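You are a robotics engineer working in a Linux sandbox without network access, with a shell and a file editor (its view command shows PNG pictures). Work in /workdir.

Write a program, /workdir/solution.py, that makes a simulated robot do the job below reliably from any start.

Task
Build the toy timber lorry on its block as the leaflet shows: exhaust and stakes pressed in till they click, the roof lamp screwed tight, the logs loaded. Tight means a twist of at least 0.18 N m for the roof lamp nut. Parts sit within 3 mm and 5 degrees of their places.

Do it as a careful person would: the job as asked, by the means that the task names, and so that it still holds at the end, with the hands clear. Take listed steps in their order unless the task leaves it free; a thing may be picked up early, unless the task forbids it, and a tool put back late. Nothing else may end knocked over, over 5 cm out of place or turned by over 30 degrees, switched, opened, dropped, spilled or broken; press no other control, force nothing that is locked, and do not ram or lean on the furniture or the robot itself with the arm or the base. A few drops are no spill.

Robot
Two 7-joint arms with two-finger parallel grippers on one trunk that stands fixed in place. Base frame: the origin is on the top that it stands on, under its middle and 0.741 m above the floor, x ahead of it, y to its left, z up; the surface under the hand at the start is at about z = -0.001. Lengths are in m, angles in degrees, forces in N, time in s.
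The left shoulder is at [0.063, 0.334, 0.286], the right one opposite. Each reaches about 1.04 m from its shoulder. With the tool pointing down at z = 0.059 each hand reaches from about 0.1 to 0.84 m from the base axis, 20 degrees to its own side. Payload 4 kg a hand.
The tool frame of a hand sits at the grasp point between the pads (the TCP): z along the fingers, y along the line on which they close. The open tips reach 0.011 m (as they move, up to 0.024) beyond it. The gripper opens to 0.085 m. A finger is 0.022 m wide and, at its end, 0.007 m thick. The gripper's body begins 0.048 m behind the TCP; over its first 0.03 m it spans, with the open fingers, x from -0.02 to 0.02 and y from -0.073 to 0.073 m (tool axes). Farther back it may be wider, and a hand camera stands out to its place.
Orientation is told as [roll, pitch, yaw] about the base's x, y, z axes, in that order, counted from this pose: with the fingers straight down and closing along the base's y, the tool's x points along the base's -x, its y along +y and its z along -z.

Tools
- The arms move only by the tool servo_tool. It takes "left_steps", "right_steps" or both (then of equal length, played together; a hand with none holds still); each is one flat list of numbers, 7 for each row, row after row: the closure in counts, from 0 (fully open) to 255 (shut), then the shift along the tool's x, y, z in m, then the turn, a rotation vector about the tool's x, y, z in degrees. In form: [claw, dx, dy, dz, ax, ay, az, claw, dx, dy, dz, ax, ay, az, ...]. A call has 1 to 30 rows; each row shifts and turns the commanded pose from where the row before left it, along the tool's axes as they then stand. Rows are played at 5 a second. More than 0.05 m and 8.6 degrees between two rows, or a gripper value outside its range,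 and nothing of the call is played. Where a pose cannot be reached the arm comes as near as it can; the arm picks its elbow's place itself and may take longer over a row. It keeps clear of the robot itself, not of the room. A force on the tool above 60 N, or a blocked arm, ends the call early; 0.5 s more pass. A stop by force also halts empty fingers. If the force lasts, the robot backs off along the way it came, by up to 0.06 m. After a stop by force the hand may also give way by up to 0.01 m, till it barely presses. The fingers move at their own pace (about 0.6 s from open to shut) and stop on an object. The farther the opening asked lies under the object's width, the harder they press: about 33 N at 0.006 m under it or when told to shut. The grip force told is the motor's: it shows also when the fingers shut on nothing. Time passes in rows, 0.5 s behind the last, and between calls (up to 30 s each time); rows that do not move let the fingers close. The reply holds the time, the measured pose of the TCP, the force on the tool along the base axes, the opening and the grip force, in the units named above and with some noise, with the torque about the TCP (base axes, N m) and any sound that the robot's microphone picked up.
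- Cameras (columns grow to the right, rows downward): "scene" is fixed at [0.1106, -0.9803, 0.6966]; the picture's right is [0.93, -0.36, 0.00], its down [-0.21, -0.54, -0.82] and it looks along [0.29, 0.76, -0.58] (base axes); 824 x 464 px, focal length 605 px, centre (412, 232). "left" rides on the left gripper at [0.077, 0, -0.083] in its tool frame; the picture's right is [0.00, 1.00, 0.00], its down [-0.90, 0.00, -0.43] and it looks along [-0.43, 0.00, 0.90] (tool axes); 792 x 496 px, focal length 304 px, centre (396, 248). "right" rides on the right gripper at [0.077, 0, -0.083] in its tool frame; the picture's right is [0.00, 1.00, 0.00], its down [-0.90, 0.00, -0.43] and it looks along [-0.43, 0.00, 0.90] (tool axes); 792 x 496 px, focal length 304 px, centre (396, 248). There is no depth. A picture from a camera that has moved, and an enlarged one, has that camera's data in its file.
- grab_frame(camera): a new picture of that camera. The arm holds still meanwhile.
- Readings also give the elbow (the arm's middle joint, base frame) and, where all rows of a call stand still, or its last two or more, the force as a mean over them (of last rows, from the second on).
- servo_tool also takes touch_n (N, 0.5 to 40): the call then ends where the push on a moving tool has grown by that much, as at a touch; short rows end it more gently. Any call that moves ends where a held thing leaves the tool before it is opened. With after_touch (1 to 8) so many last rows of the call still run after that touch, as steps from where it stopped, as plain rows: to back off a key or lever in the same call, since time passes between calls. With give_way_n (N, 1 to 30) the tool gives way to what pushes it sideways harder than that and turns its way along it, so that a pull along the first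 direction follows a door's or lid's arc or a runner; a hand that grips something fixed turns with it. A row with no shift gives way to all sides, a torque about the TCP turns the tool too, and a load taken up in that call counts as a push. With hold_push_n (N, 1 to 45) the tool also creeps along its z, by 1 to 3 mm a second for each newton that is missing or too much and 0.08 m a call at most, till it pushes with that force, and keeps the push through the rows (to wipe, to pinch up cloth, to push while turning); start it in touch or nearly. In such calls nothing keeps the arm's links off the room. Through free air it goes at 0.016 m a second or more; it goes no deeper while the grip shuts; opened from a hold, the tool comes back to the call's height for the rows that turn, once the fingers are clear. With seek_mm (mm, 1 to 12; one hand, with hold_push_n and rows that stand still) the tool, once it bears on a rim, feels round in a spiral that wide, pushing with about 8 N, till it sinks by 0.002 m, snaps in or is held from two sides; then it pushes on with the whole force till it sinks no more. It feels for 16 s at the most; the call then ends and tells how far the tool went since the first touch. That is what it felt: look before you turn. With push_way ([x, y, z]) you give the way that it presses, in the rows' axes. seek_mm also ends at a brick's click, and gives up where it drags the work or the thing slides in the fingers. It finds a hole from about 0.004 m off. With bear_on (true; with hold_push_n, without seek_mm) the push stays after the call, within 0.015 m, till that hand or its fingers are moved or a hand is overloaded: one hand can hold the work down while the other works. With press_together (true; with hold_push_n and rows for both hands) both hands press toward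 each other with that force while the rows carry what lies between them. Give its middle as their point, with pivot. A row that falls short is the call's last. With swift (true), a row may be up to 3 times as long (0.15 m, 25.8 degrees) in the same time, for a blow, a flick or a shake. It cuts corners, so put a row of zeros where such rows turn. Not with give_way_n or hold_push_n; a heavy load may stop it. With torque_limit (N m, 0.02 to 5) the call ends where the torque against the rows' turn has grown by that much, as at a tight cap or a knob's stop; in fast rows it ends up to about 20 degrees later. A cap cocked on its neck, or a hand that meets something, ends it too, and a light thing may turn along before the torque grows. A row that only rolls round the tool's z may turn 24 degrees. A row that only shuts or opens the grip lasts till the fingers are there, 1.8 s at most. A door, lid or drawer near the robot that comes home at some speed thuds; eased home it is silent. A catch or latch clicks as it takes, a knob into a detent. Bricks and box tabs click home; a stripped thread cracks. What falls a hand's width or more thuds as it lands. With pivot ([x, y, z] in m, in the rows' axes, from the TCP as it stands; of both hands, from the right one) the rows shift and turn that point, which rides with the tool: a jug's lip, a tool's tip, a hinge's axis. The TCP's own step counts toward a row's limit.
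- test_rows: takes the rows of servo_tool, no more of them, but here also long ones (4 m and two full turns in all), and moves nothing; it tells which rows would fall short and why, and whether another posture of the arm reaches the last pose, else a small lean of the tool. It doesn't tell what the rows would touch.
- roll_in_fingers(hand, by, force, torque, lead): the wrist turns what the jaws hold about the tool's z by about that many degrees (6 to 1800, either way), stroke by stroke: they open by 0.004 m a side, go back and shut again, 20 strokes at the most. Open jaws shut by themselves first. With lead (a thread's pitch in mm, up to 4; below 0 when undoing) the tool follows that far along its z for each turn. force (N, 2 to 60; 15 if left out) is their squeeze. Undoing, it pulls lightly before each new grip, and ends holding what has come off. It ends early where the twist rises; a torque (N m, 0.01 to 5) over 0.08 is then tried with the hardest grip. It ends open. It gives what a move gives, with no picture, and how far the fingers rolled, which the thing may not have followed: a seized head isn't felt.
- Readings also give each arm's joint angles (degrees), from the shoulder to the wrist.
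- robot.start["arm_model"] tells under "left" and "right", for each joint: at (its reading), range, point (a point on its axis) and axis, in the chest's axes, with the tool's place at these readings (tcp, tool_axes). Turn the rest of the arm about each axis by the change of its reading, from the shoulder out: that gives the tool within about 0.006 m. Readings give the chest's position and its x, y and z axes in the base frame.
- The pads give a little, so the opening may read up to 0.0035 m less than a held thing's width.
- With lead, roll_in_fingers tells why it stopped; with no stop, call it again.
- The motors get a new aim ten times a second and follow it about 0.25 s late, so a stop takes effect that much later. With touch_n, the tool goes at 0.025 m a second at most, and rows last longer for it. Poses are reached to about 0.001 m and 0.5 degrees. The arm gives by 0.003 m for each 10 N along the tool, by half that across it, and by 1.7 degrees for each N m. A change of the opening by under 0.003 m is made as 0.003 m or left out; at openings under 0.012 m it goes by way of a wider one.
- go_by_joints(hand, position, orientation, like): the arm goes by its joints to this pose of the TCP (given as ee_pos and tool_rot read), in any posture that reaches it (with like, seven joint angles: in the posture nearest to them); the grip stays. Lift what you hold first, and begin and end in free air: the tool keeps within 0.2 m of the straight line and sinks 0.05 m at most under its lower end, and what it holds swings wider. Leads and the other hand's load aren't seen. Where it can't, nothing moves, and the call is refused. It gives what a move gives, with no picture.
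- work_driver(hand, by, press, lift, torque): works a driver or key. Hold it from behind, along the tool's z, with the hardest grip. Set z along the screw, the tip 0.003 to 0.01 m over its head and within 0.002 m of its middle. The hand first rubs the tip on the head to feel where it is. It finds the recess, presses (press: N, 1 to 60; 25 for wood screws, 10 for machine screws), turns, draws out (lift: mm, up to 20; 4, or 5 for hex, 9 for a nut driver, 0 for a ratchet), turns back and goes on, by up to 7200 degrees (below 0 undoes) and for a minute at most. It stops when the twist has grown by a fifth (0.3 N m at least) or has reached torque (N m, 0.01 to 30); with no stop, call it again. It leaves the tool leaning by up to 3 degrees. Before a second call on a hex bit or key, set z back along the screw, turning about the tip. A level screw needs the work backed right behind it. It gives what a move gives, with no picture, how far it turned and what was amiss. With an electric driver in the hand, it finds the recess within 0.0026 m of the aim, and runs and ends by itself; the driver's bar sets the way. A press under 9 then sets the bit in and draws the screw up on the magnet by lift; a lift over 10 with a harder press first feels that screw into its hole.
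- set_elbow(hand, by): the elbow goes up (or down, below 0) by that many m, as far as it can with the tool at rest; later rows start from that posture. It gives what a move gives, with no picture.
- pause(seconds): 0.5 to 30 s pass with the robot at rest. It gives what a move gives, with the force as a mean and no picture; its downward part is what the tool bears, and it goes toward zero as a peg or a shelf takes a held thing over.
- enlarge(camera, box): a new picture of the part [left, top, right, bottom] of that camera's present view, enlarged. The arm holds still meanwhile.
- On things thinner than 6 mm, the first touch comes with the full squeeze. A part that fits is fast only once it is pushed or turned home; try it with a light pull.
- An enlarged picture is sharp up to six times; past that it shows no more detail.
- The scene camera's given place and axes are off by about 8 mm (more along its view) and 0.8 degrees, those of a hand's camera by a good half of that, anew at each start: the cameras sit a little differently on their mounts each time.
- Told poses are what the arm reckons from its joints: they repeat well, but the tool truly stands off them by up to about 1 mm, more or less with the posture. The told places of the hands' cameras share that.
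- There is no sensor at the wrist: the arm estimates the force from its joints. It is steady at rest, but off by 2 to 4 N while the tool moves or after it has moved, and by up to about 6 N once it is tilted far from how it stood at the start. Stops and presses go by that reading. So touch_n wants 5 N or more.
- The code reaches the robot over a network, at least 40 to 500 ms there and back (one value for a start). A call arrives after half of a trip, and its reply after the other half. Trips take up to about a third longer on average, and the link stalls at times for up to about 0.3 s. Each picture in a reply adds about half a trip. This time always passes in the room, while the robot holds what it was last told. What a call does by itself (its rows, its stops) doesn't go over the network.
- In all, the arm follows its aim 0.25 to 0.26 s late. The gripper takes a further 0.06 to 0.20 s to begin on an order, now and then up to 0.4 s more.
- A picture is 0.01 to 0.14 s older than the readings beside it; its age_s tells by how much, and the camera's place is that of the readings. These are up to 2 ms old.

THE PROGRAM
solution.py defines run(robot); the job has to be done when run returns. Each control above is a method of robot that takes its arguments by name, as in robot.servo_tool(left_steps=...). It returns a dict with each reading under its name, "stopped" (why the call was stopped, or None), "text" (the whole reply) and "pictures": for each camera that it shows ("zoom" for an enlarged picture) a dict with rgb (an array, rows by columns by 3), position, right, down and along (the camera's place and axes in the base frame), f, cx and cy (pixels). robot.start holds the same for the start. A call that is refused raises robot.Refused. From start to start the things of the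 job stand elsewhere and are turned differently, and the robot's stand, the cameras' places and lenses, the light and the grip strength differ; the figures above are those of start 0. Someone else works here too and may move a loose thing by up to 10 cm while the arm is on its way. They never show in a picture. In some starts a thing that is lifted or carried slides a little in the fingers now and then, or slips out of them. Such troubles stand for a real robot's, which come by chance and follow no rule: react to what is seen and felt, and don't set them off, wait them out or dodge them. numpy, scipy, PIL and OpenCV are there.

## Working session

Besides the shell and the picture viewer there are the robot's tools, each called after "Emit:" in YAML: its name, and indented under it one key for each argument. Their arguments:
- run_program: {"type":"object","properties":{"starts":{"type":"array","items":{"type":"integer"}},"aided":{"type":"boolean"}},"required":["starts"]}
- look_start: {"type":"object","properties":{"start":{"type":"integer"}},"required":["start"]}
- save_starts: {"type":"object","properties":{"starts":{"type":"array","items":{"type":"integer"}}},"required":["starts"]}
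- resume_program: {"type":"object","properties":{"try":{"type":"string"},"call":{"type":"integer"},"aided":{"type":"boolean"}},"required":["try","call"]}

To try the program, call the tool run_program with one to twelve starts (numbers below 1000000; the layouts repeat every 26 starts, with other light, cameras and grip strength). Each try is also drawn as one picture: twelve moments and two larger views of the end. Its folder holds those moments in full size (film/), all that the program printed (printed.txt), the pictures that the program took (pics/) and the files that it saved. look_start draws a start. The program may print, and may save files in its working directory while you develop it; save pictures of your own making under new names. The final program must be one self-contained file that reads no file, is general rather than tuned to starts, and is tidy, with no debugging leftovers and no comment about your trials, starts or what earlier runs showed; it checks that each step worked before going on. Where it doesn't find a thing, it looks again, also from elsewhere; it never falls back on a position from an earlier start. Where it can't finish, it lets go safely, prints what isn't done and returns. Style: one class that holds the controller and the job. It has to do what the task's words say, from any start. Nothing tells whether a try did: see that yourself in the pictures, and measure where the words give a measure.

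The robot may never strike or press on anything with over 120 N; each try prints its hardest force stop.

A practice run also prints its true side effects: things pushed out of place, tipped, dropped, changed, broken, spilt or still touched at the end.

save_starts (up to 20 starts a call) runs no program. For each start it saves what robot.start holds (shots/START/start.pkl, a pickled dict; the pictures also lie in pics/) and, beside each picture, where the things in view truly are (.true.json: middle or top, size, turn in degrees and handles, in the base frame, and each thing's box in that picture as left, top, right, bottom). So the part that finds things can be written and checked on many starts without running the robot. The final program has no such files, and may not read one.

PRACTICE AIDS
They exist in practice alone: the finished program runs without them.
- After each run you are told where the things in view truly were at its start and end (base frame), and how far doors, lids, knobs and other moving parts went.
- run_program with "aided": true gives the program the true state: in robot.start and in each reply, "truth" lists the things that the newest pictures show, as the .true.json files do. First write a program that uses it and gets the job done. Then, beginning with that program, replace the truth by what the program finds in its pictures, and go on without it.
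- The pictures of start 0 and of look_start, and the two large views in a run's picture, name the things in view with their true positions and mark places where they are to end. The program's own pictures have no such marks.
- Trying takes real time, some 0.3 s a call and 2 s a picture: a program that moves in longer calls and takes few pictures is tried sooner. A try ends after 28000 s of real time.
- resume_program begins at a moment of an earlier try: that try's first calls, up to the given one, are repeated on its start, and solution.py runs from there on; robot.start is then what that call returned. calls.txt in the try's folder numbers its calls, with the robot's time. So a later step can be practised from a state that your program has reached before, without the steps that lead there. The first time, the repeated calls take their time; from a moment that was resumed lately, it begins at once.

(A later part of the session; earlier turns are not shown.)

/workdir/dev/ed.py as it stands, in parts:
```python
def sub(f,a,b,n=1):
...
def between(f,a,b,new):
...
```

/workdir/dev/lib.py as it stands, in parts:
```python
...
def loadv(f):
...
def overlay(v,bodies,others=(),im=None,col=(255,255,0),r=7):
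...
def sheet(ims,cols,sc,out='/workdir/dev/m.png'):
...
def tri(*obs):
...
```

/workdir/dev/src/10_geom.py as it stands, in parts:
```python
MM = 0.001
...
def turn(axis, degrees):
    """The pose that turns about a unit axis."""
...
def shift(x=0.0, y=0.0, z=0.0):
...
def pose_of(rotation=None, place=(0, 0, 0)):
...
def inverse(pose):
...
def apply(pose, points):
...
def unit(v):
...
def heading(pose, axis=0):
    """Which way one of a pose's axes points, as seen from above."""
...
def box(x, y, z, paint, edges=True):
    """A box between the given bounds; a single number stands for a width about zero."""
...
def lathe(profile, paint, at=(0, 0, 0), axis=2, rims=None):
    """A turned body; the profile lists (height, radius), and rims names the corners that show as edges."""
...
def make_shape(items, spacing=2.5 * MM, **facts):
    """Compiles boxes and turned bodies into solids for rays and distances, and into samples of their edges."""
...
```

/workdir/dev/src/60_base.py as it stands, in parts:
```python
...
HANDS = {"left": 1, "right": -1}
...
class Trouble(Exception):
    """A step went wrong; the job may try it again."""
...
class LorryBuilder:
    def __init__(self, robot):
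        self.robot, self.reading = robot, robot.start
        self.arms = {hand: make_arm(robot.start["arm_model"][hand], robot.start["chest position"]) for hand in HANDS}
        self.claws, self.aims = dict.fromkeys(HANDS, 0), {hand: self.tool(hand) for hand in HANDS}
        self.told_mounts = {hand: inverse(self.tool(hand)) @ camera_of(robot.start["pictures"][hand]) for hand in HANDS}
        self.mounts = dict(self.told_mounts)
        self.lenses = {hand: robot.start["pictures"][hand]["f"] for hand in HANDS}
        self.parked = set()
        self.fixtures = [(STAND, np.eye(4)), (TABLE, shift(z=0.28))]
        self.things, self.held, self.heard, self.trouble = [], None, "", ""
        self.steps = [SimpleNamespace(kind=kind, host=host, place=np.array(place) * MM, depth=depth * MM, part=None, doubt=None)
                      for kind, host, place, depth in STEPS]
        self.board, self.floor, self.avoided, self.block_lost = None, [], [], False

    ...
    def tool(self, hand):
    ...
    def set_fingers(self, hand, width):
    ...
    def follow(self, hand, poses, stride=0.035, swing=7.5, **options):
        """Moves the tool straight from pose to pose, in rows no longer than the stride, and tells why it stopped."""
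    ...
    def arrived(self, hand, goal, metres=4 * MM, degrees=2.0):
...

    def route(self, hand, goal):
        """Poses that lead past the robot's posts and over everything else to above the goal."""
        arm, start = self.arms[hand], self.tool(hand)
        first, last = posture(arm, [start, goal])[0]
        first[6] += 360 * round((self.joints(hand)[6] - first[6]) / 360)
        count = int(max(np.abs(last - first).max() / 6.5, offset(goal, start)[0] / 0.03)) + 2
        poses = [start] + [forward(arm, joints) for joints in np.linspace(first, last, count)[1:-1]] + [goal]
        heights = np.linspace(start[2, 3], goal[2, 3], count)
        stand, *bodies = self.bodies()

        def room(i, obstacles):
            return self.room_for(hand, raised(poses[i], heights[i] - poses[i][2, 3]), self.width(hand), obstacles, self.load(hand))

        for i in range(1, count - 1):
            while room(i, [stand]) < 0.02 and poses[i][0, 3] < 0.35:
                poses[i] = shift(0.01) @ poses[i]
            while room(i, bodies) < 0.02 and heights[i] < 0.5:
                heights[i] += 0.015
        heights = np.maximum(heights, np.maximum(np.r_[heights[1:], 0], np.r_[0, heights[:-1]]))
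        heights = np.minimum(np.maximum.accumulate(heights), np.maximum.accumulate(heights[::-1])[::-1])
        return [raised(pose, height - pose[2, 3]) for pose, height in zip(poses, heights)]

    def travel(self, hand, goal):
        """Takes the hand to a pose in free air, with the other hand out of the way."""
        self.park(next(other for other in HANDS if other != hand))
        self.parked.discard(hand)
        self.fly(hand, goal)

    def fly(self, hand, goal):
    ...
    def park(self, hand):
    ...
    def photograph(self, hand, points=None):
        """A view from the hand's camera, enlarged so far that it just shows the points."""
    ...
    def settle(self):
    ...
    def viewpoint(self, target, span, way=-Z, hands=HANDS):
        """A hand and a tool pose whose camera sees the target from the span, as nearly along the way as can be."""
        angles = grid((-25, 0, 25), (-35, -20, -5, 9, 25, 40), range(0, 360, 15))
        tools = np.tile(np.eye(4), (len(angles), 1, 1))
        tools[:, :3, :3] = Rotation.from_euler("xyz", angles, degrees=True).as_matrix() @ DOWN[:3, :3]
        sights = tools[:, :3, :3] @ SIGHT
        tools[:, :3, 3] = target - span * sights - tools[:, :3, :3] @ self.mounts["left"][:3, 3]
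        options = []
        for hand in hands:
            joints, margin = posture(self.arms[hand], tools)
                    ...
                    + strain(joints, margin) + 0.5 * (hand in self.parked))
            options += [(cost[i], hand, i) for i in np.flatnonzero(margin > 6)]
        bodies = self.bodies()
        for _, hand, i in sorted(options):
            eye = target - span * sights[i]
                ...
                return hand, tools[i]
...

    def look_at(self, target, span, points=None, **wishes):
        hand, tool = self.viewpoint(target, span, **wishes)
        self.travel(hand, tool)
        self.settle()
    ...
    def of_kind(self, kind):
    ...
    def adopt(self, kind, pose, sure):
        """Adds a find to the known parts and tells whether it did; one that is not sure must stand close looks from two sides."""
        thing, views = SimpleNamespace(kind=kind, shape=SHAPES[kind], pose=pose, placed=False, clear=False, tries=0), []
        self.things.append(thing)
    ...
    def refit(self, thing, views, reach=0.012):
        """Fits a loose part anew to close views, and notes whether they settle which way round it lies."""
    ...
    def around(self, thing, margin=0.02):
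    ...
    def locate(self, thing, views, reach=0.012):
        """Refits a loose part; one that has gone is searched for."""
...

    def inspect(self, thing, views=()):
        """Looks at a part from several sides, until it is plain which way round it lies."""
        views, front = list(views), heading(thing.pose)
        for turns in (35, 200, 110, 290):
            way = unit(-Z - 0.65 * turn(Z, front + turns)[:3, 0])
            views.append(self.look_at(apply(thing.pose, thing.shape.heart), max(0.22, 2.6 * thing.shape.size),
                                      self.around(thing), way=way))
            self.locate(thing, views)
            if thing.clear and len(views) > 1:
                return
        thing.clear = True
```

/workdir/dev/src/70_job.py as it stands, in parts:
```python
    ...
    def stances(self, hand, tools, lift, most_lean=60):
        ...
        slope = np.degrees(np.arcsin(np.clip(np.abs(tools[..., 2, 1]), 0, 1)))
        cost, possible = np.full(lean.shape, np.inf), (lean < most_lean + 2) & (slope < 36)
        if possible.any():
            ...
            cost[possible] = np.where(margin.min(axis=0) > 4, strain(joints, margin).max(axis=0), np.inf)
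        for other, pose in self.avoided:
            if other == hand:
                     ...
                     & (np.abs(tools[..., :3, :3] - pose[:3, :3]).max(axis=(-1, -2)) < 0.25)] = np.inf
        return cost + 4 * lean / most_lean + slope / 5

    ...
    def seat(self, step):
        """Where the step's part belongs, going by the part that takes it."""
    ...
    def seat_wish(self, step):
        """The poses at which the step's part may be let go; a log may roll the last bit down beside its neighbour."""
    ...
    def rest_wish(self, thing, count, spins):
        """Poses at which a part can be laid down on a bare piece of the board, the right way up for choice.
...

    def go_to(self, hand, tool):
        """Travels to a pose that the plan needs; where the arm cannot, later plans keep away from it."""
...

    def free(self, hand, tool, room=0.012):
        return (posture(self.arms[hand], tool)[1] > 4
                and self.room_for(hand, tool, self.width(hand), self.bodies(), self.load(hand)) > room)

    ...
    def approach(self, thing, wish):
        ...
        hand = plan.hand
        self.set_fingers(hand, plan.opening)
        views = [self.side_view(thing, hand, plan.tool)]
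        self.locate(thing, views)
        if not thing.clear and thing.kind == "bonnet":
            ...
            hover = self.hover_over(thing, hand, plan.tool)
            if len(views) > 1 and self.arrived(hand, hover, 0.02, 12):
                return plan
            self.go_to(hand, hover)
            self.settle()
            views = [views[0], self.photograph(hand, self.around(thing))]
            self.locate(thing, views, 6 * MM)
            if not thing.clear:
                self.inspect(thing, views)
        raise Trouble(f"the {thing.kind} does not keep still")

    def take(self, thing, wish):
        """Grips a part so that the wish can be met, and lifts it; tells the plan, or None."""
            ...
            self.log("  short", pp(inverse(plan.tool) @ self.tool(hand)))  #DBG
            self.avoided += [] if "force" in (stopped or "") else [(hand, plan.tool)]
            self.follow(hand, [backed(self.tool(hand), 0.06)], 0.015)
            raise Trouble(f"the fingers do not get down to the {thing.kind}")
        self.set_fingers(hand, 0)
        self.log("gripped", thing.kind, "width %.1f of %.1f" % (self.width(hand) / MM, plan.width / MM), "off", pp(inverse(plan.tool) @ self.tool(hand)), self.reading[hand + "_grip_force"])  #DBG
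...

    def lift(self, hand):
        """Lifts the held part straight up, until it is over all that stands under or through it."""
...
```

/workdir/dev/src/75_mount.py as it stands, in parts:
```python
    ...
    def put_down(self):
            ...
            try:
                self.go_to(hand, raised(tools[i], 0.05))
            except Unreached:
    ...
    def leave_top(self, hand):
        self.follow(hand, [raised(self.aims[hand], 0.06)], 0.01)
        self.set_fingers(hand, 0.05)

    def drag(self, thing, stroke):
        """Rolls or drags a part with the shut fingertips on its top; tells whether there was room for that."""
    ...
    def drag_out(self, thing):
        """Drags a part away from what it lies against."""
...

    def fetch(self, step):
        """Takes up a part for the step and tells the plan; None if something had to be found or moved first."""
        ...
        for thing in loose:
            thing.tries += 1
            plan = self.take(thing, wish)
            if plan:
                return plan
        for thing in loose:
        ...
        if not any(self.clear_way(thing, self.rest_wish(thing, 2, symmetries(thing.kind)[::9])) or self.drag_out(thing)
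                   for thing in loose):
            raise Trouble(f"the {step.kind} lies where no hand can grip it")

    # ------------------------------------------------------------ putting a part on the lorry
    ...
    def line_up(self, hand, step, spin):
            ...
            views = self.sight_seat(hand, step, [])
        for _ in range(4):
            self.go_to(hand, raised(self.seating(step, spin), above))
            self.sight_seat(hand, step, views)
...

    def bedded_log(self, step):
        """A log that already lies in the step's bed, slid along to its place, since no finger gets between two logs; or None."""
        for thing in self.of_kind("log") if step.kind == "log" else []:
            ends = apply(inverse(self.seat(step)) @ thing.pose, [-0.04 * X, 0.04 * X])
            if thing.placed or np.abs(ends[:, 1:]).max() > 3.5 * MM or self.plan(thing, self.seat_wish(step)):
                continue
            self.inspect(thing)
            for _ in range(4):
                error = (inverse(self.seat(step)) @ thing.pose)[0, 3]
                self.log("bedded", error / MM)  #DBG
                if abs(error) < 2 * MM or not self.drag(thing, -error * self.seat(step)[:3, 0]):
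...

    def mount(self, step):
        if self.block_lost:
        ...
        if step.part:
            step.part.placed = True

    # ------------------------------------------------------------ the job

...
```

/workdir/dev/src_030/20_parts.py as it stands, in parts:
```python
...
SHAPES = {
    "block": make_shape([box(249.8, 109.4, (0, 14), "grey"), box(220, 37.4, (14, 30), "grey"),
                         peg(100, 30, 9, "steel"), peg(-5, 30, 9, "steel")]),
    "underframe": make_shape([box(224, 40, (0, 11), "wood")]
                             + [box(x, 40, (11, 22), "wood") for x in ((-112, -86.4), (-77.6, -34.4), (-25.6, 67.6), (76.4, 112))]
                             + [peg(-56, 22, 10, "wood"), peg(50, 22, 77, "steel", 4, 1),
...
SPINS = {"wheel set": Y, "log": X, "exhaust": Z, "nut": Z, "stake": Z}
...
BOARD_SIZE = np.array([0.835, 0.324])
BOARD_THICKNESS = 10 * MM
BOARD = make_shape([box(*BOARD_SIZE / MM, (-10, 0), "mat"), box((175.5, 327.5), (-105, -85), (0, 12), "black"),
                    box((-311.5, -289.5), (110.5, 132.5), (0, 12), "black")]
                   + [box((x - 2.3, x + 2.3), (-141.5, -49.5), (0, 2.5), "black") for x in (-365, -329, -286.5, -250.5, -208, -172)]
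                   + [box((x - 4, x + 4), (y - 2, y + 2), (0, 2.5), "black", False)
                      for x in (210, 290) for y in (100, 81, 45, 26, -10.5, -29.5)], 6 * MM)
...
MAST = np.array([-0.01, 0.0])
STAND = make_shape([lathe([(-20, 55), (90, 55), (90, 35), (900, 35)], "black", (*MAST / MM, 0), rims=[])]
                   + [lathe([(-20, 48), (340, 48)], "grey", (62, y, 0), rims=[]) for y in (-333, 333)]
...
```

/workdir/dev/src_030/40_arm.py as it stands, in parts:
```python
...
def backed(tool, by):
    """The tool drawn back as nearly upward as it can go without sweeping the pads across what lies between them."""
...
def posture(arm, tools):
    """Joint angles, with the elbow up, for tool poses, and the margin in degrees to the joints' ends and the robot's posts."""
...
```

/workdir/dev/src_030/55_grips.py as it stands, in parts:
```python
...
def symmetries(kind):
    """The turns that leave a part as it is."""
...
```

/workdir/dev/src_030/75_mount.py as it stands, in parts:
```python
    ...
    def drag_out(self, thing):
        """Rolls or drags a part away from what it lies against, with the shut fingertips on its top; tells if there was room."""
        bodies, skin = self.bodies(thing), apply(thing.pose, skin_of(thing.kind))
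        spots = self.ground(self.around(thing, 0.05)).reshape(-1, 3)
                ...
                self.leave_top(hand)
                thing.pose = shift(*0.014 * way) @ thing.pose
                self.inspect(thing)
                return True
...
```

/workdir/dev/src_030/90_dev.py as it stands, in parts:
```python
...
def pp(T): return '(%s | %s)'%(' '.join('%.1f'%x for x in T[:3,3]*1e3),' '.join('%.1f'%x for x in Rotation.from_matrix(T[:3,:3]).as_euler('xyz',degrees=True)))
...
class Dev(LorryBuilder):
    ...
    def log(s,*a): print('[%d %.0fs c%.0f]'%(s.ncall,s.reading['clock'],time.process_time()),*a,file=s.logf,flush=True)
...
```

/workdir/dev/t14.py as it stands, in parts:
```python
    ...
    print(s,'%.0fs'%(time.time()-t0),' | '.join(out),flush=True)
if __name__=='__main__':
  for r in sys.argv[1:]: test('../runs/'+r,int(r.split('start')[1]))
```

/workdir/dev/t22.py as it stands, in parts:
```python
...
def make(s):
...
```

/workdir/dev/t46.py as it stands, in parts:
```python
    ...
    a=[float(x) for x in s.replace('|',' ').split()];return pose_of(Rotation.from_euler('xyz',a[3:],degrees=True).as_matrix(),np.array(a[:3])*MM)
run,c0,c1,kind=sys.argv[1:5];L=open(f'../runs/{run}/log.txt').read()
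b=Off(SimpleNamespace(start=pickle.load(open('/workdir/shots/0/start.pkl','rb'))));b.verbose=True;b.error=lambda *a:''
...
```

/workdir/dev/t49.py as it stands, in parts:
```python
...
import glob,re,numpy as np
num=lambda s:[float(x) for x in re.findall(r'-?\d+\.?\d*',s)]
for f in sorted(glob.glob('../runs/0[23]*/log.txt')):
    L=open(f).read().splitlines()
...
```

View /workdir/dev/m.png

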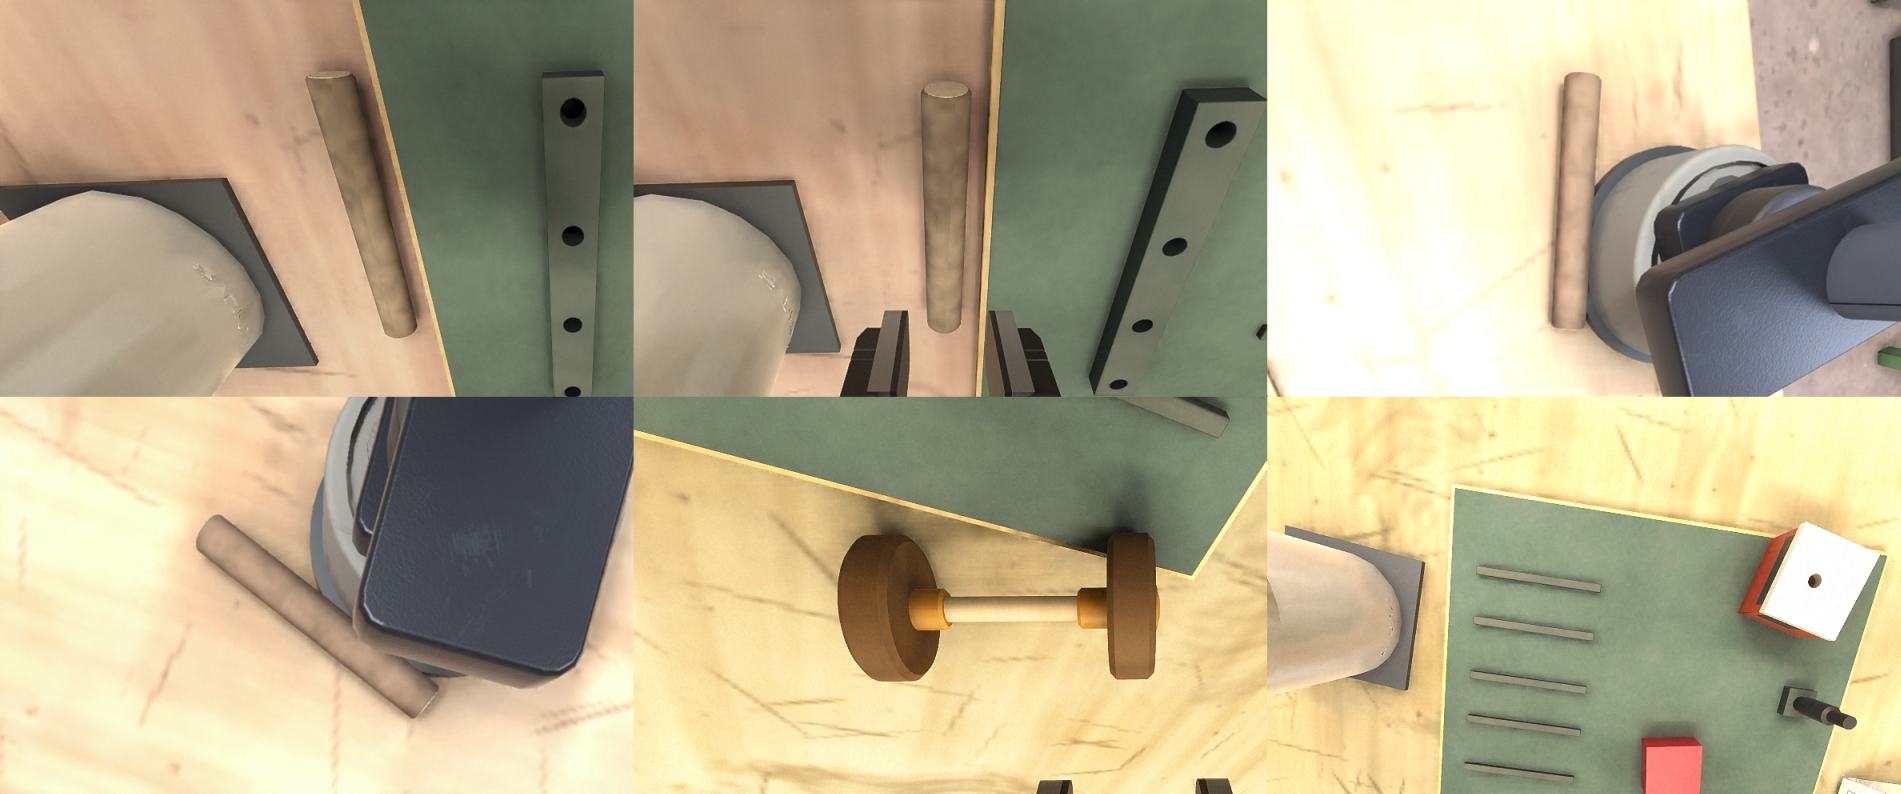

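View /workdir/runs/032_start67/film.png

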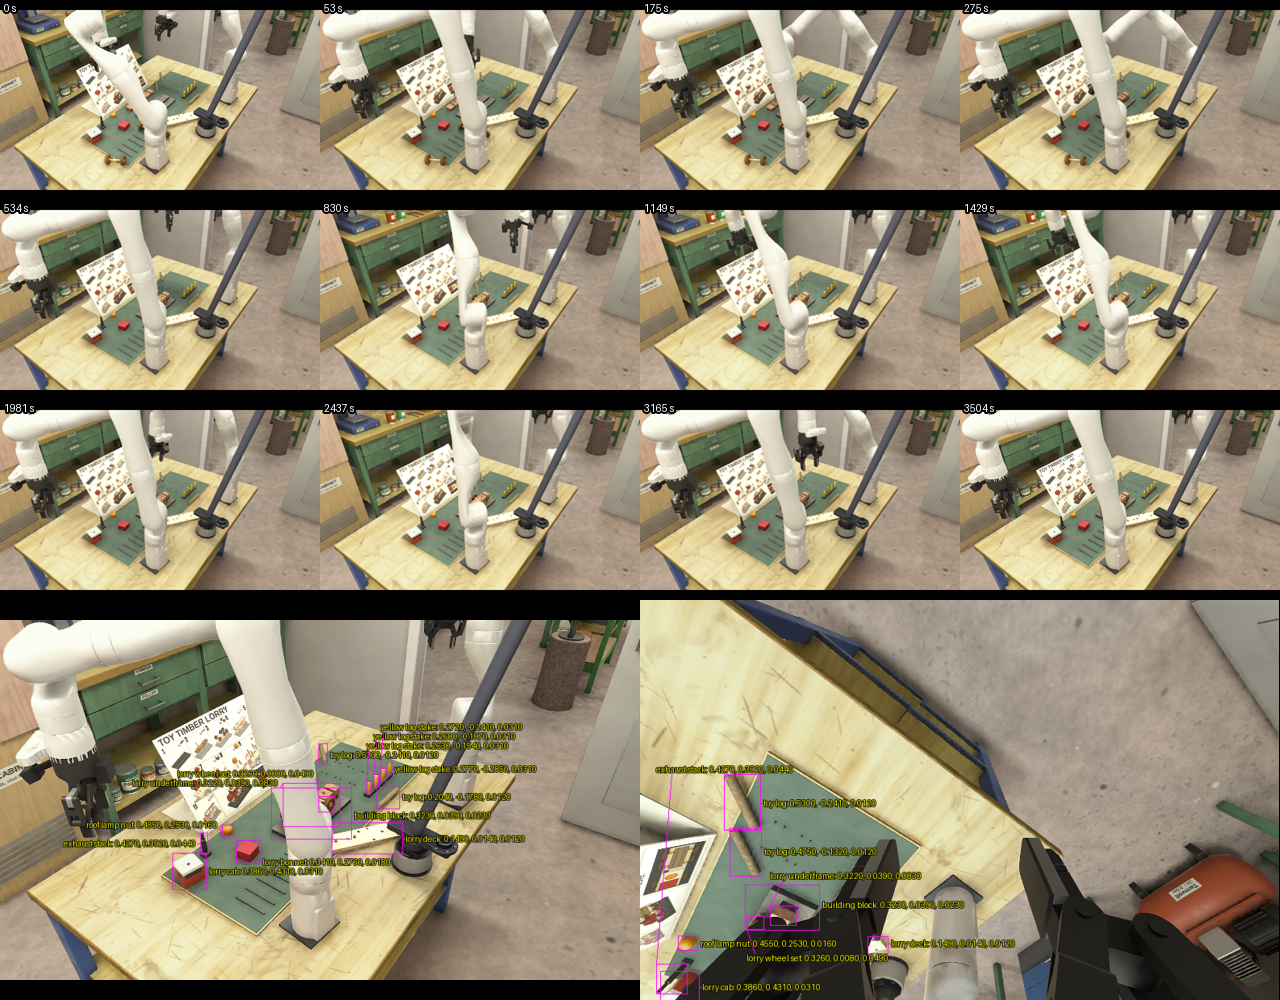

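```bash
cd /workdir/dev; cat > t50.py <<'E'
from lib import *
import re
def board_of(run):
    l=[x for x in open(f'../runs/{run}/log.txt') if 'leaflet' in x][-1];n=[float(x) for x in re.findall(r'-?\d+\.?\d*',l[l.index('('):])]
    return pose_of(Rotation.from_euler('xyz',n[3:6],degrees=True).as_matrix(),np.array(n[:3])*MM)
if __name__=='__main__':
    ims=[]
    for a in sys.argv[1:]:
        v=loadv('../runs/'+a);B=board_of(a.split('/')[0]);ims.append(overlay(v,[(BOARD,B)],r=12,col=(255,0,255)))
    sheet(ims,2,1.2)
E
python t50.py 032_start68/v104 032_start68/v105 032_start67/v029 032_start69/v099
```

```text
(no output)
```

View /workdir/dev/m.png

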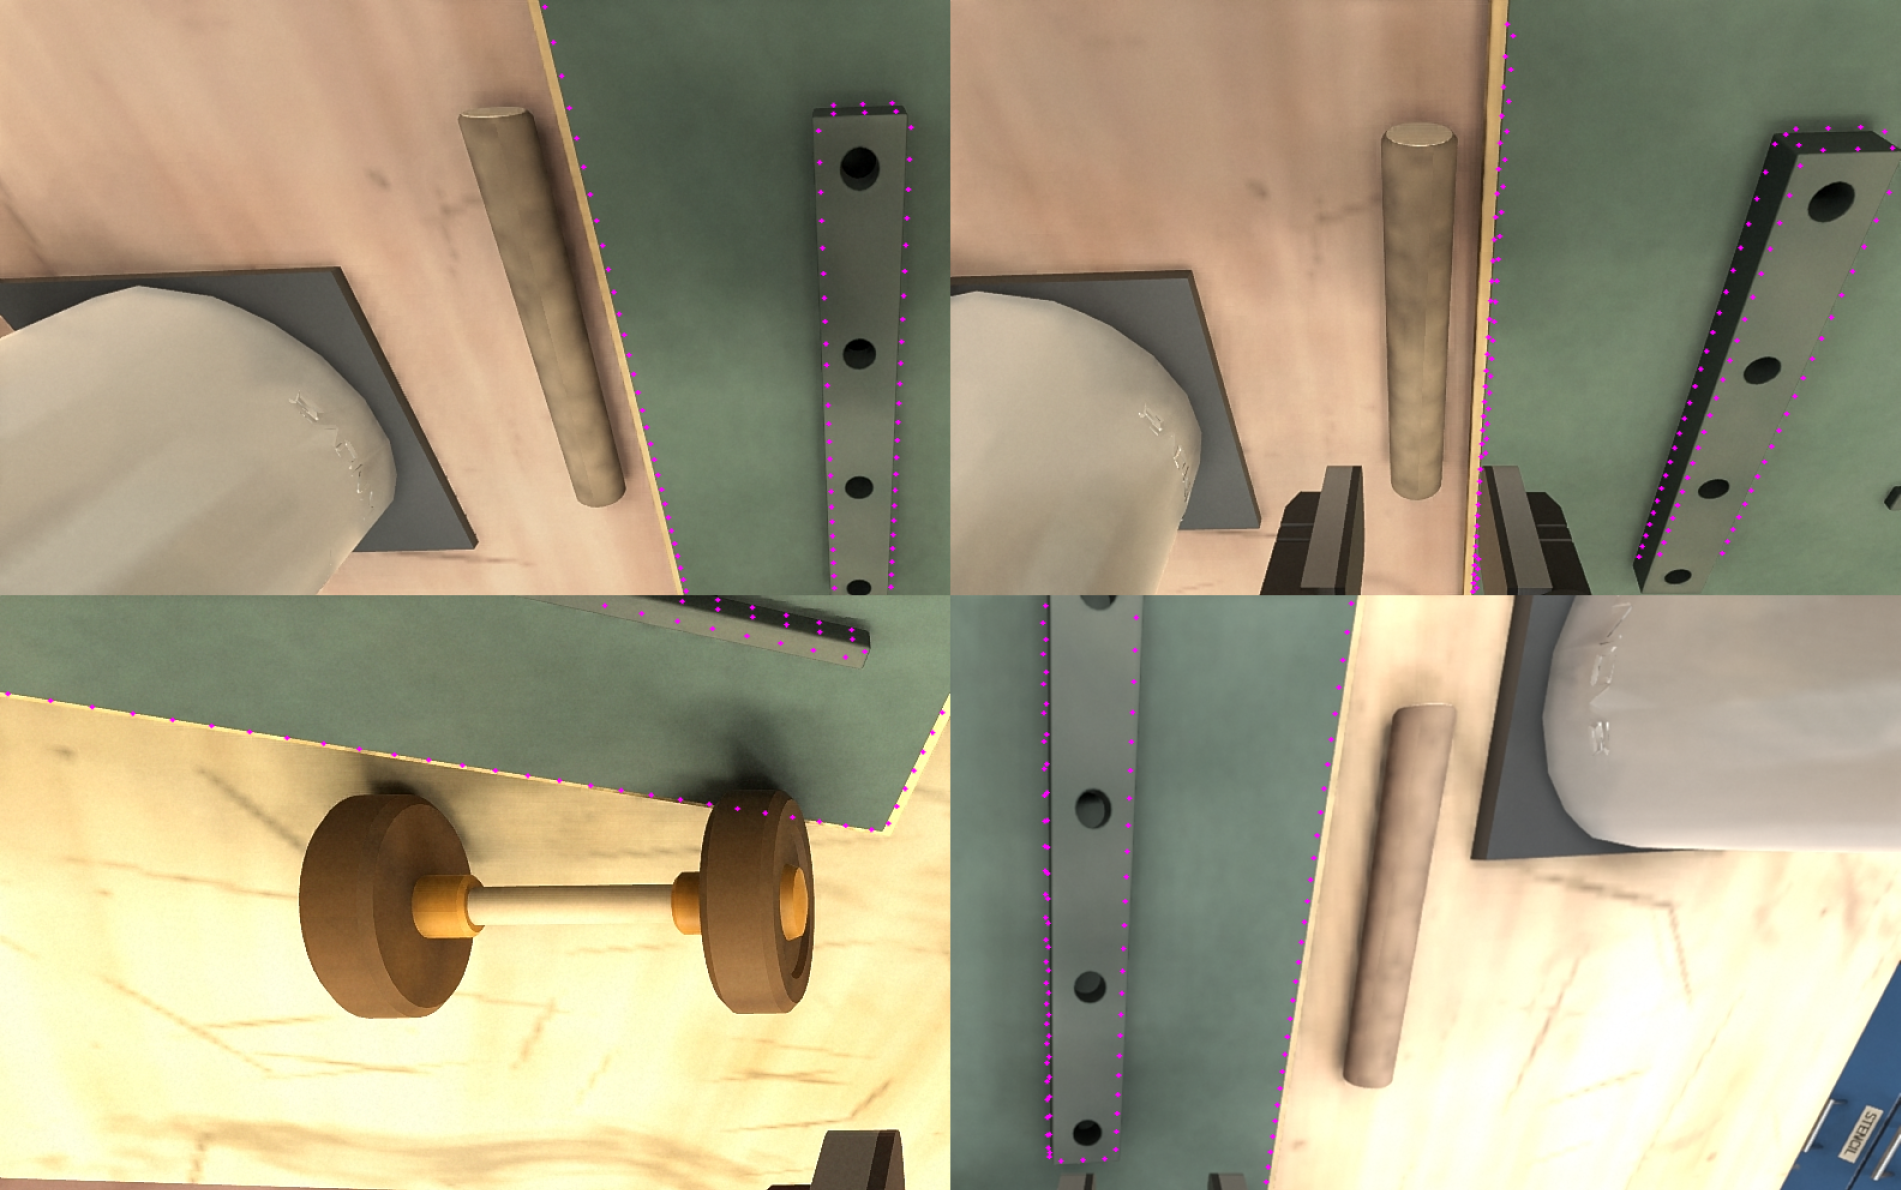

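```bash
cd /workdir/dev; cat > t51.py <<'E'
from lib import *
S=make_shape([lathe([(-10, 55), (90, 55), (90, 35), (300, 35)], "black", (*MAST / MM, 0))]+eval(os.environ.get('B','[]')))
ims=[]
for a in sys.argv[1:]:
    v=loadv('../runs/'+a);ims.append(overlay(v,[(S,np.eye(4))],r=10,col=(255,0,255)));print(a,v.camera[:3,3],v.f)
sheet(ims,3,.8)
E
python t51.py 032_start69/v10{1,3,4,5,6,8}
```

```text
032_start69/v101 [ 0.28 -0.06  0.36] 538.1
032_start69/v103 [ 0.15 -0.07  0.24] 670.7
032_start69/v104 [ 0.11 -0.02  0.25] 780.5
032_start69/v105 [0.09 0.04 0.19] 969.1
032_start69/v106 [ 0.14 -0.06  0.33] 538.1
032_start69/v108 [0.1  0.06 0.22] 1138.7
```

View /workdir/dev/m.png

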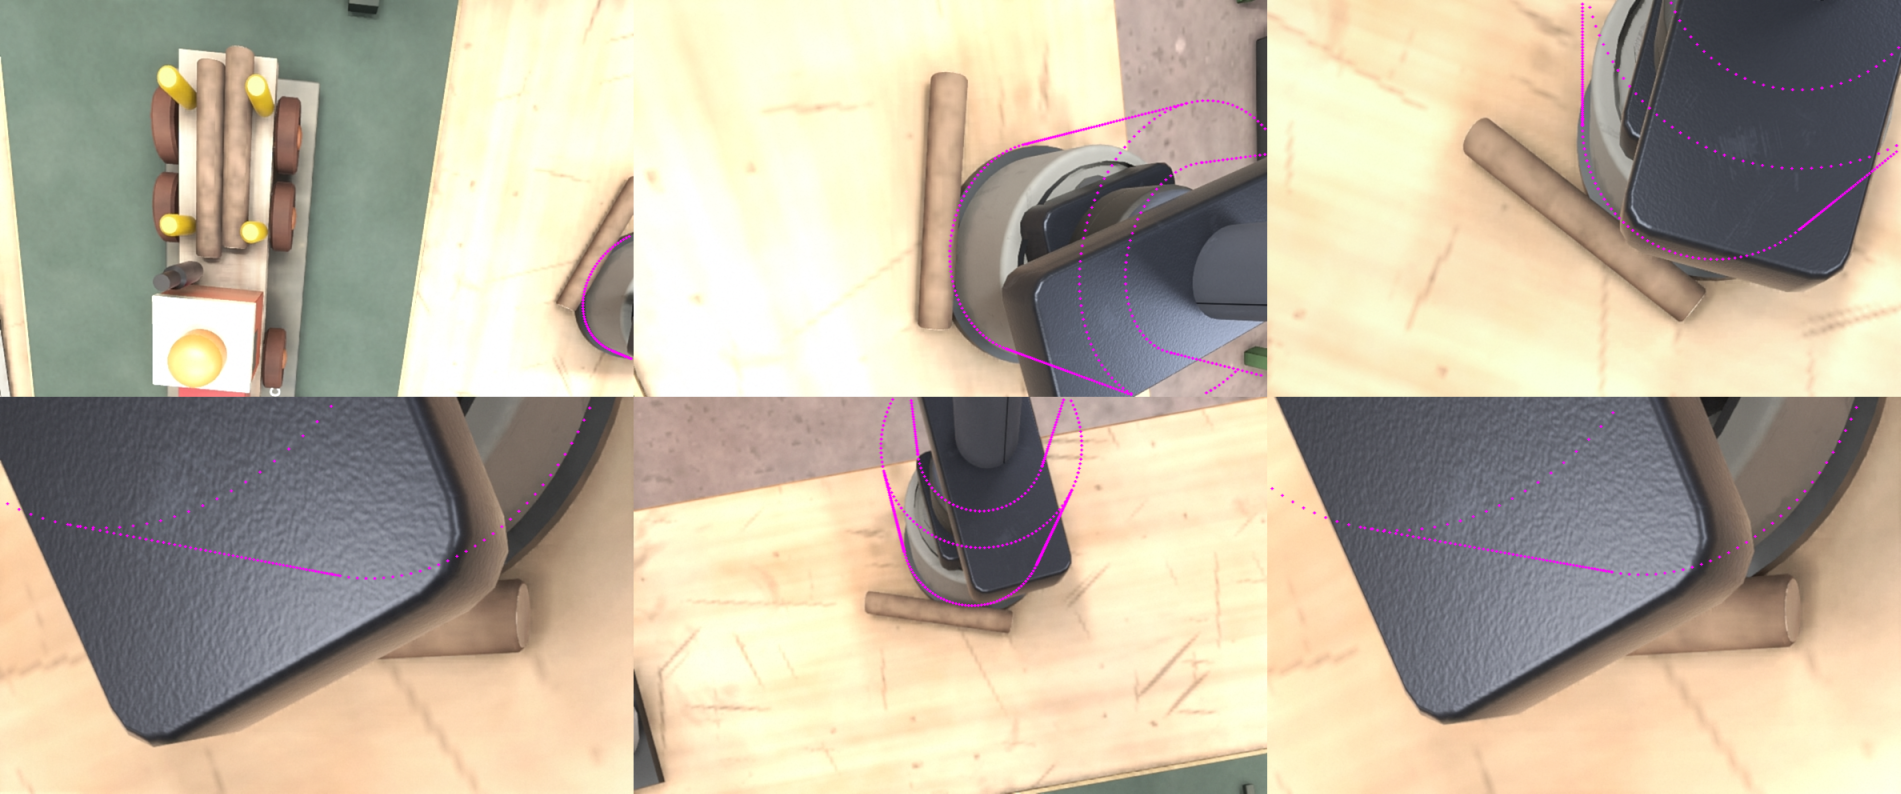

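```bash
cd /workdir/dev; cat > t52.py <<'E'
from lib import *
V={n:loadv('../runs/032_start69/v%d'%n) for n in (103,104,105,106)}
O={103:(634,0),104:(1267,0),105:(0,397),106:(634,397)}
def T(**k): print(tri(*[(V[int(n[1:])],(np.array(p)-O[int(n[1:])])/.8) for n,p in k.items()])*1e3)
T(v104=(1626,218),v105=(138,745),v106=(977,594),v103=(1032,290))
T(v104=(1842,276),v105=(470,560),v106=(1073,569))
T(v103=(1003,275),v104=(1618,240))
E
python t52.py
```

```text
[ 72.27 -24.37 106.96]
[ 72.81  25.08 108.28]
[ 72.47 -25.88  91.78]
```

```bash
cd /workdir/dev; PYTHONPATH=. python - <<'E'
from ed import *
sub('20','''BOARD = make_shape([box(*BOARD_SIZE / MM, (-10, 0), "mat"), box((175.5, 327.5), (-105, -85), (0, 12), "black"),
                    box((-311.5, -289.5), (110.5, 132.5), (0, 12), "black")]''','''BOARD = make_shape([box(*BOARD_SIZE / MM, (-10, 0), "mat"), box(*BOARD_SIZE / MM + 4.6, (-10, -0.3), "wood", False),
                    box((175.5, 327.5), (-105, -85), (0, 12), "black"), box((-311.5, -289.5), (110.5, 132.5), (0, 12), "black")]''')
sub('20','''STAND = make_shape([lathe([(-20, 55), (90, 55), (90, 35), (900, 35)], "black", (*MAST / MM, 0), rims=[])]''','''STAND = make_shape([lathe([(-20, 56), (90, 56), (90, 35), (900, 35)], "black", (*MAST / MM, 0), rims=[]),
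                    box((-70, 75), 54, (88, 109), "black", False)]''')
between('60','    def inspect(self',None,'''    def inspect(self, thing, views=()):
        """Looks at a part from several sides, until it is plain which way round it lies."""
        good, front = list(views), heading(thing.pose)
        for turns in (35, 200, 110, 290):
            view = self.look_at(apply(thing.pose, thing.shape.heart), max(0.22, 2.6 * thing.shape.size), self.around(thing),
                                way=unit(-Z - 0.65 * turn(Z, front + turns)[:3, 0]))
            if self.refit(thing, good + [view]):
                good.append(view)
                if thing.clear and len(good) > 1:
                    return
        if len(good) == len(views):
            self.locate(thing, [view], 0.02)
        thing.clear = True
''')
sub('60','''    def route(self, hand, goal):''','''    def shunned(self, hand, tools):
        """Which of an array of tool poses lie near, over or under one that the hand has failed at."""
        near = np.zeros(tools.shape[:-2], bool)
        for pose in self.avoided[hand]:
            gaps = np.abs(tools - pose)
            near |= (gaps[..., :3, 3] < (0.02, 0.02, 0.1)).all(axis=-1) & (gaps[..., :3, :3] < 0.25).all(axis=(-1, -2))
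        return near

    def route(self, hand, goal):''')
sub('60','''        """Takes the hand to a pose in free air, with the other hand out of the way."""
        self.park(next(other for other in HANDS if other != hand))
        self.parked.discard(hand)
        self.fly(hand, goal)
''','''        """Takes the hand to a pose in free air, with the other hand out of the way; a pose out of reach is not tried again."""
        self.park(next(other for other in HANDS if other != hand))
        self.parked.discard(hand)
        try:
            self.fly(hand, goal)
        except Unreached:
            self.avoided[hand].append(goal)
            raise
''')
sub('60','np.flatnonzero(margin > 6)]','np.flatnonzero((margin > 6) & ~self.shunned(hand, tools))]')
sub('60','''        self.board, self.floor, self.avoided, self.block_lost = None, [], [], False''','''        self.board, self.floor, self.block_lost = None, [], False''')
sub('60','''        self.parked = set()''','''        self.parked, self.avoided = set(), {hand: [] for hand in HANDS}''')
sub('60','clear=False, tries=0), []','clear=False, tries=0, misses=0), []')
between('70','        for other, pose in self.avoided:','        return cost + 4 * lean','')
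sub('70','(lean < most_lean + 2) & (slope < 36)','(lean < most_lean + 2) & (slope < 36) & ~self.shunned(hand, tools)')
between('70','    def go_to(self','    def free(self','')
sub('70','''        return (posture(self.arms[hand], tool)[1] > 4
''','''        return (posture(self.arms[hand], tool)[1] > 4 and not self.shunned(hand, tool)
''')
sub('70','self.go_to(','self.travel(',99);sub('75','self.go_to(','self.travel(',99)
sub('70','''        for _ in range(4):
            near, plan = plan.tool''','''        for looks in range(4):
            near, plan = plan.tool''')
sub('70','''            if len(views) > 1 and self.arrived(hand, hover, 0.02, 12):
                return plan
            self.travel(hand, hover)
            self.settle()
            views = [views[0], self.photograph(hand, self.around(thing))]
            self.locate(thing, views, 6 * MM)
            if not thing.clear:
                self.inspect(thing, views)
        raise Trouble(f"the {thing.kind} does not keep still")
''','''            if len(views) > 1 and self.arrived(hand, hover, 0.02, 12):
                break
            self.travel(hand, hover)
            if looks < 3:
                self.settle()
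                views = [views[0], self.photograph(hand, self.around(thing))]
                self.locate(thing, views, 6 * MM)
                if not thing.clear:
                    self.inspect(thing, views)
        return plan
''')
sub('70','''            self.avoided += [] if "force" in (stopped or "") else [(hand, plan.tool)]
            self.follow(hand, [backed(self.tool(hand), 0.06)], 0.015)
            raise Trouble(f"the fingers do not get down to the {thing.kind}")
''','''            self.back_off(thing, plan, "force" not in (stopped or ""))
            raise Trouble(f"the fingers do not get down to the {thing.kind}")
''')
sub('70','''            self.set_fingers(hand, plan.opening)
            self.follow(hand, [backed(self.tool(hand), 0.06)], 0.015)
            raise''','''            self.set_fingers(hand, plan.opening)
            self.back_off(thing, plan, False)
            raise''')
sub('70','''    def lift(self, hand):''','''    def back_off(self, thing, plan, unreached):
        """Leaves a grip that has failed; unless it may have been bad luck, later plans keep away from it."""
        thing.misses += 1
        if unreached or thing.misses > 1:
            self.avoided[plan.hand].append(plan.tool)
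        self.follow(plan.hand, [backed(self.tool(plan.hand), 0.06)], 0.015)

    def lift(self, hand):''')
between('75','    def drag(self','    def fetch(self',open('src_030/75_mount.py').read().split('    def fetch(self')[0].split('        self.set_fingers(hand, 0.05)\n\n')[1])
sub('75','''        """Rolls or drags a part away from what it lies against, with the shut fingertips on its top; tells if there was room."""
''','''        """Rolls a round part away from what it lies against, with the shut fingertips on its top; tells whether it could."""
        if thing.kind not in SPINS or abs(thing.pose[2, :3] @ SPINS[thing.kind]) > 0.5:
            return False
''')
sub('75','''                thing.pose = shift(*0.014 * way) @ thing.pose
''','''                thing.pose, thing.misses = shift(*0.014 * way) @ thing.pose, 0
                self.forgive()
''')
sub('75','''            thing.tries += 1
            plan = self.take(thing, wish)''','''            thing.tries += 1
            if thing.misses > 2 and self.drag_out(thing):
                return None
            plan = self.take(thing, wish)''')
sub('75','''                   for thing in loose):
            raise Trouble''','''                   for thing in loose):
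            self.forgive()
            raise Trouble''')
sub('60','''    def route(self, hand, goal):''','''    def forgive(self):
        self.avoided = {hand: [] for hand in HANDS}

    def route(self, hand, goal):''')
between('75','    def bedded_log(self','    def mount(self','''    def bedded_log(self, step):
        """A log that has fallen into the step's place and cannot be taken up again, or None."""
        for thing in self.of_kind("log") if step.kind == "log" else []:
            ends = apply(inverse(self.seat(step)) @ thing.pose, [-0.04 * X, 0.04 * X])
            if not thing.placed and np.abs(ends[:, 1:]).max() < 3.5 * MM and not self.plan(thing, self.seat_wish(step)):
                step.doubt = "it is not even with the others" if abs(ends[:, 0].mean()) > 3 * MM else None
                return thing
        return None

''')
sub('75','''            step.part.placed = True
''','''            step.part.placed = True
            self.forgive()
''')
E
./build.sh main; cat t36.py; grep -n "avoided" t*.py | head
```

```text
2210 solution.py
from t22 import *
import warnings;warnings.filterwarnings('ignore',message='Gimbal')
rng=np.random.default_rng(int(sys.argv[1]))
for s in map(int,sys.argv[2:]):
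    b=make(s);out=[];t0=time.time()
    for step in b.steps:
        loose=[t for t in b.of_kind(step.kind) if not t.placed]
        if not loose: th=SimpleNamespace(kind=step.kind,shape=SHAPES[step.kind]);b.things.append(th)
        else:
            th=loose[0];p0=th.pose[:3,3].copy()
            if th.kind in ('underframe','exhaust','stake','cab','bonnet','nut'):
              for k in range(200):
                face=rng.choice(list(RESTS[th.kind])[1:]);u=rng.uniform(0,1);xy=p0*u+b.seat(step)[:3,3]*(1-u)+rng.normal(0,.03,3);xy[2]=b.board[2,3]
                th.pose=shift(*xy)@turn(Z,rng.uniform(0,360))@resting(th.shape,FACES[face])
                pts=apply(th.pose,skin_of(th.kind))
                if np.abs(top_of(b.bodies(th),pts)-xy[2]).max()<1e-3: break
              t=time.time();p=b.plan(th,b.seat_wish(step));o='%s f%d k%d at %s '%(th.kind,face,k,(th.pose[:2,3]*1e3).round())
              lean=lambda T:round(np.degrees(np.arccos(np.clip(-T[2,2],-1,1))))
              if p: o+='direct %.0f lean %d %d'%(p.cost,lean(p.tool),lean(p.goal@p.grip))
              else:
                for n in range(4):
                    th.tries+=1
                    p=b.plan(th,b.rest_wish(th,2,symmetries(th.kind)[::9]))
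                    if not p: o+='STUCK';break
                    o+='restage %.0f lean %d %d up %.0f %s %s, '%(p.cost,lean(p.tool),lean(p.goal@p.grip),p.goal[2,2],p.hand[0],(p.goal[:2,3]*1e3).round());th.pose=p.goal
                    p=b.plan(th,b.seat_wish(step))
                    if p: o+='direct %.0f lean %d %d'%(p.cost,lean(p.tool),lean(p.goal@p.grip));break
              print(s,o,'%.0fs'%(time.time()-t),flush=True)
        th.pose=b.seat(step);th.placed=True
```

```bash
cd /workdir/dev; sed -n 1,25p t22.py | cut -c1-220; cat > t53.py <<'E'
from t22 import *
import warnings;warnings.filterwarnings('ignore',message='Gimbal')
b=make(69%26)
for step in b.steps[:-1]:
    loose=[t for t in b.of_kind(step.kind) if not t.placed]
    th=loose[0] if loose else SimpleNamespace(kind=step.kind,shape=SHAPES[step.kind])
    if not loose: b.things.append(th)
    th.pose=b.seat(step);th.placed=True
step=b.steps[-1];th=[t for t in b.of_kind('log') if not t.placed][0];z=b.board[2,3]-.0019
for x,y,a in ((.045,-.042,67),(.054,0,90),(.054,.03,90),(.125,-.33,90),(.125,-.27,90),(.05,-.15,80),(0,-.17,80),(.06,-.25,20)):
    th.pose=shift(x,y,z)@turn(Z,a)
    p=b.plan(th,b.seat_wish(step));o='direct'
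    if not p: p=b.plan(th,b.rest_wish(th,2,symmetries('log')[::9]));o='rough'
    print(x,y,a,*([o,p.hand,round(p.cost),pp(p.tool)] if p else ['NONE']),flush=True)
E
python t53.py
```

```text
# offline planning on true layouts
from lib import *
class Off(LorryBuilder):
    def log(s,*a):
        if s.verbose: print('   ',*a)
def make(s):
    st=pickle.load(open(f'/workdir/shots/{s}/start.pkl','rb'));R=SimpleNamespace(start=st);b=Off(R);b.verbose=False;T=shot_truth(s);b.board=true_board(T)
    b.floor=[(BOARD,b.board),(TABLE,raised(b.board,-.01))];b.fixtures=[(STAND,np.eye(4)),(LEAFLET,b.board@shift(0,.193,-.004)@turn(X,60.4))]+b.floor
    for t in T:
        if t['name'] in NAMES:
            k,P=truth_pose(t)
            if k not in('nut','wheel set') and 5<t['tilt']<40 and k!='log': pass
            b.things.append(SimpleNamespace(kind=k,shape=SHAPES[k],pose=P,placed=k=='block',clear=True,tries=0,t=t))
    if not b.of_kind('exhaust'): b.things.append(SimpleNamespace(kind='exhaust',shape=SHAPES['exhaust'],pose=b.board@SOCKETS['exhaust'][0],placed=False,t={'tilt':0}))
    return b
if __name__=='__main__':
  for s in map(int,sys.argv[1:]):
    b=make(s);out=[];t0=time.time()
    for step in b.steps:
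        loose=sorted([t for t in b.of_kind(step.kind) if not t.placed],key=lambda t:offset(t.pose,b.seat(step))[0])
        if not loose:
            out.append(step.kind[:3]+'?');th=SimpleNamespace(kind=step.kind,shape=SHAPES[step.kind]);b.things.append(th)
        else:
            for th in loose:
                p=b.plan(th,b.seat_wish(step))
0.045 -0.042 67 NONE
0.054 0 90 NONE
0.054 0.03 90 NONE
0.125 -0.33 90 NONE
0.125 -0.27 90 direct left 8 [ 129.  -258.    23.9] [-170.    0.   90.]
0.05 -0.15 80 direct left 13 [  55.7 -140.9   24. ] [169.7 -14.8 -97.3]
0 -0.17 80 NONE
0.06 -0.25 20 direct left 17 [  84.2 -241.2   21.4] [180.  15.  20.]
```

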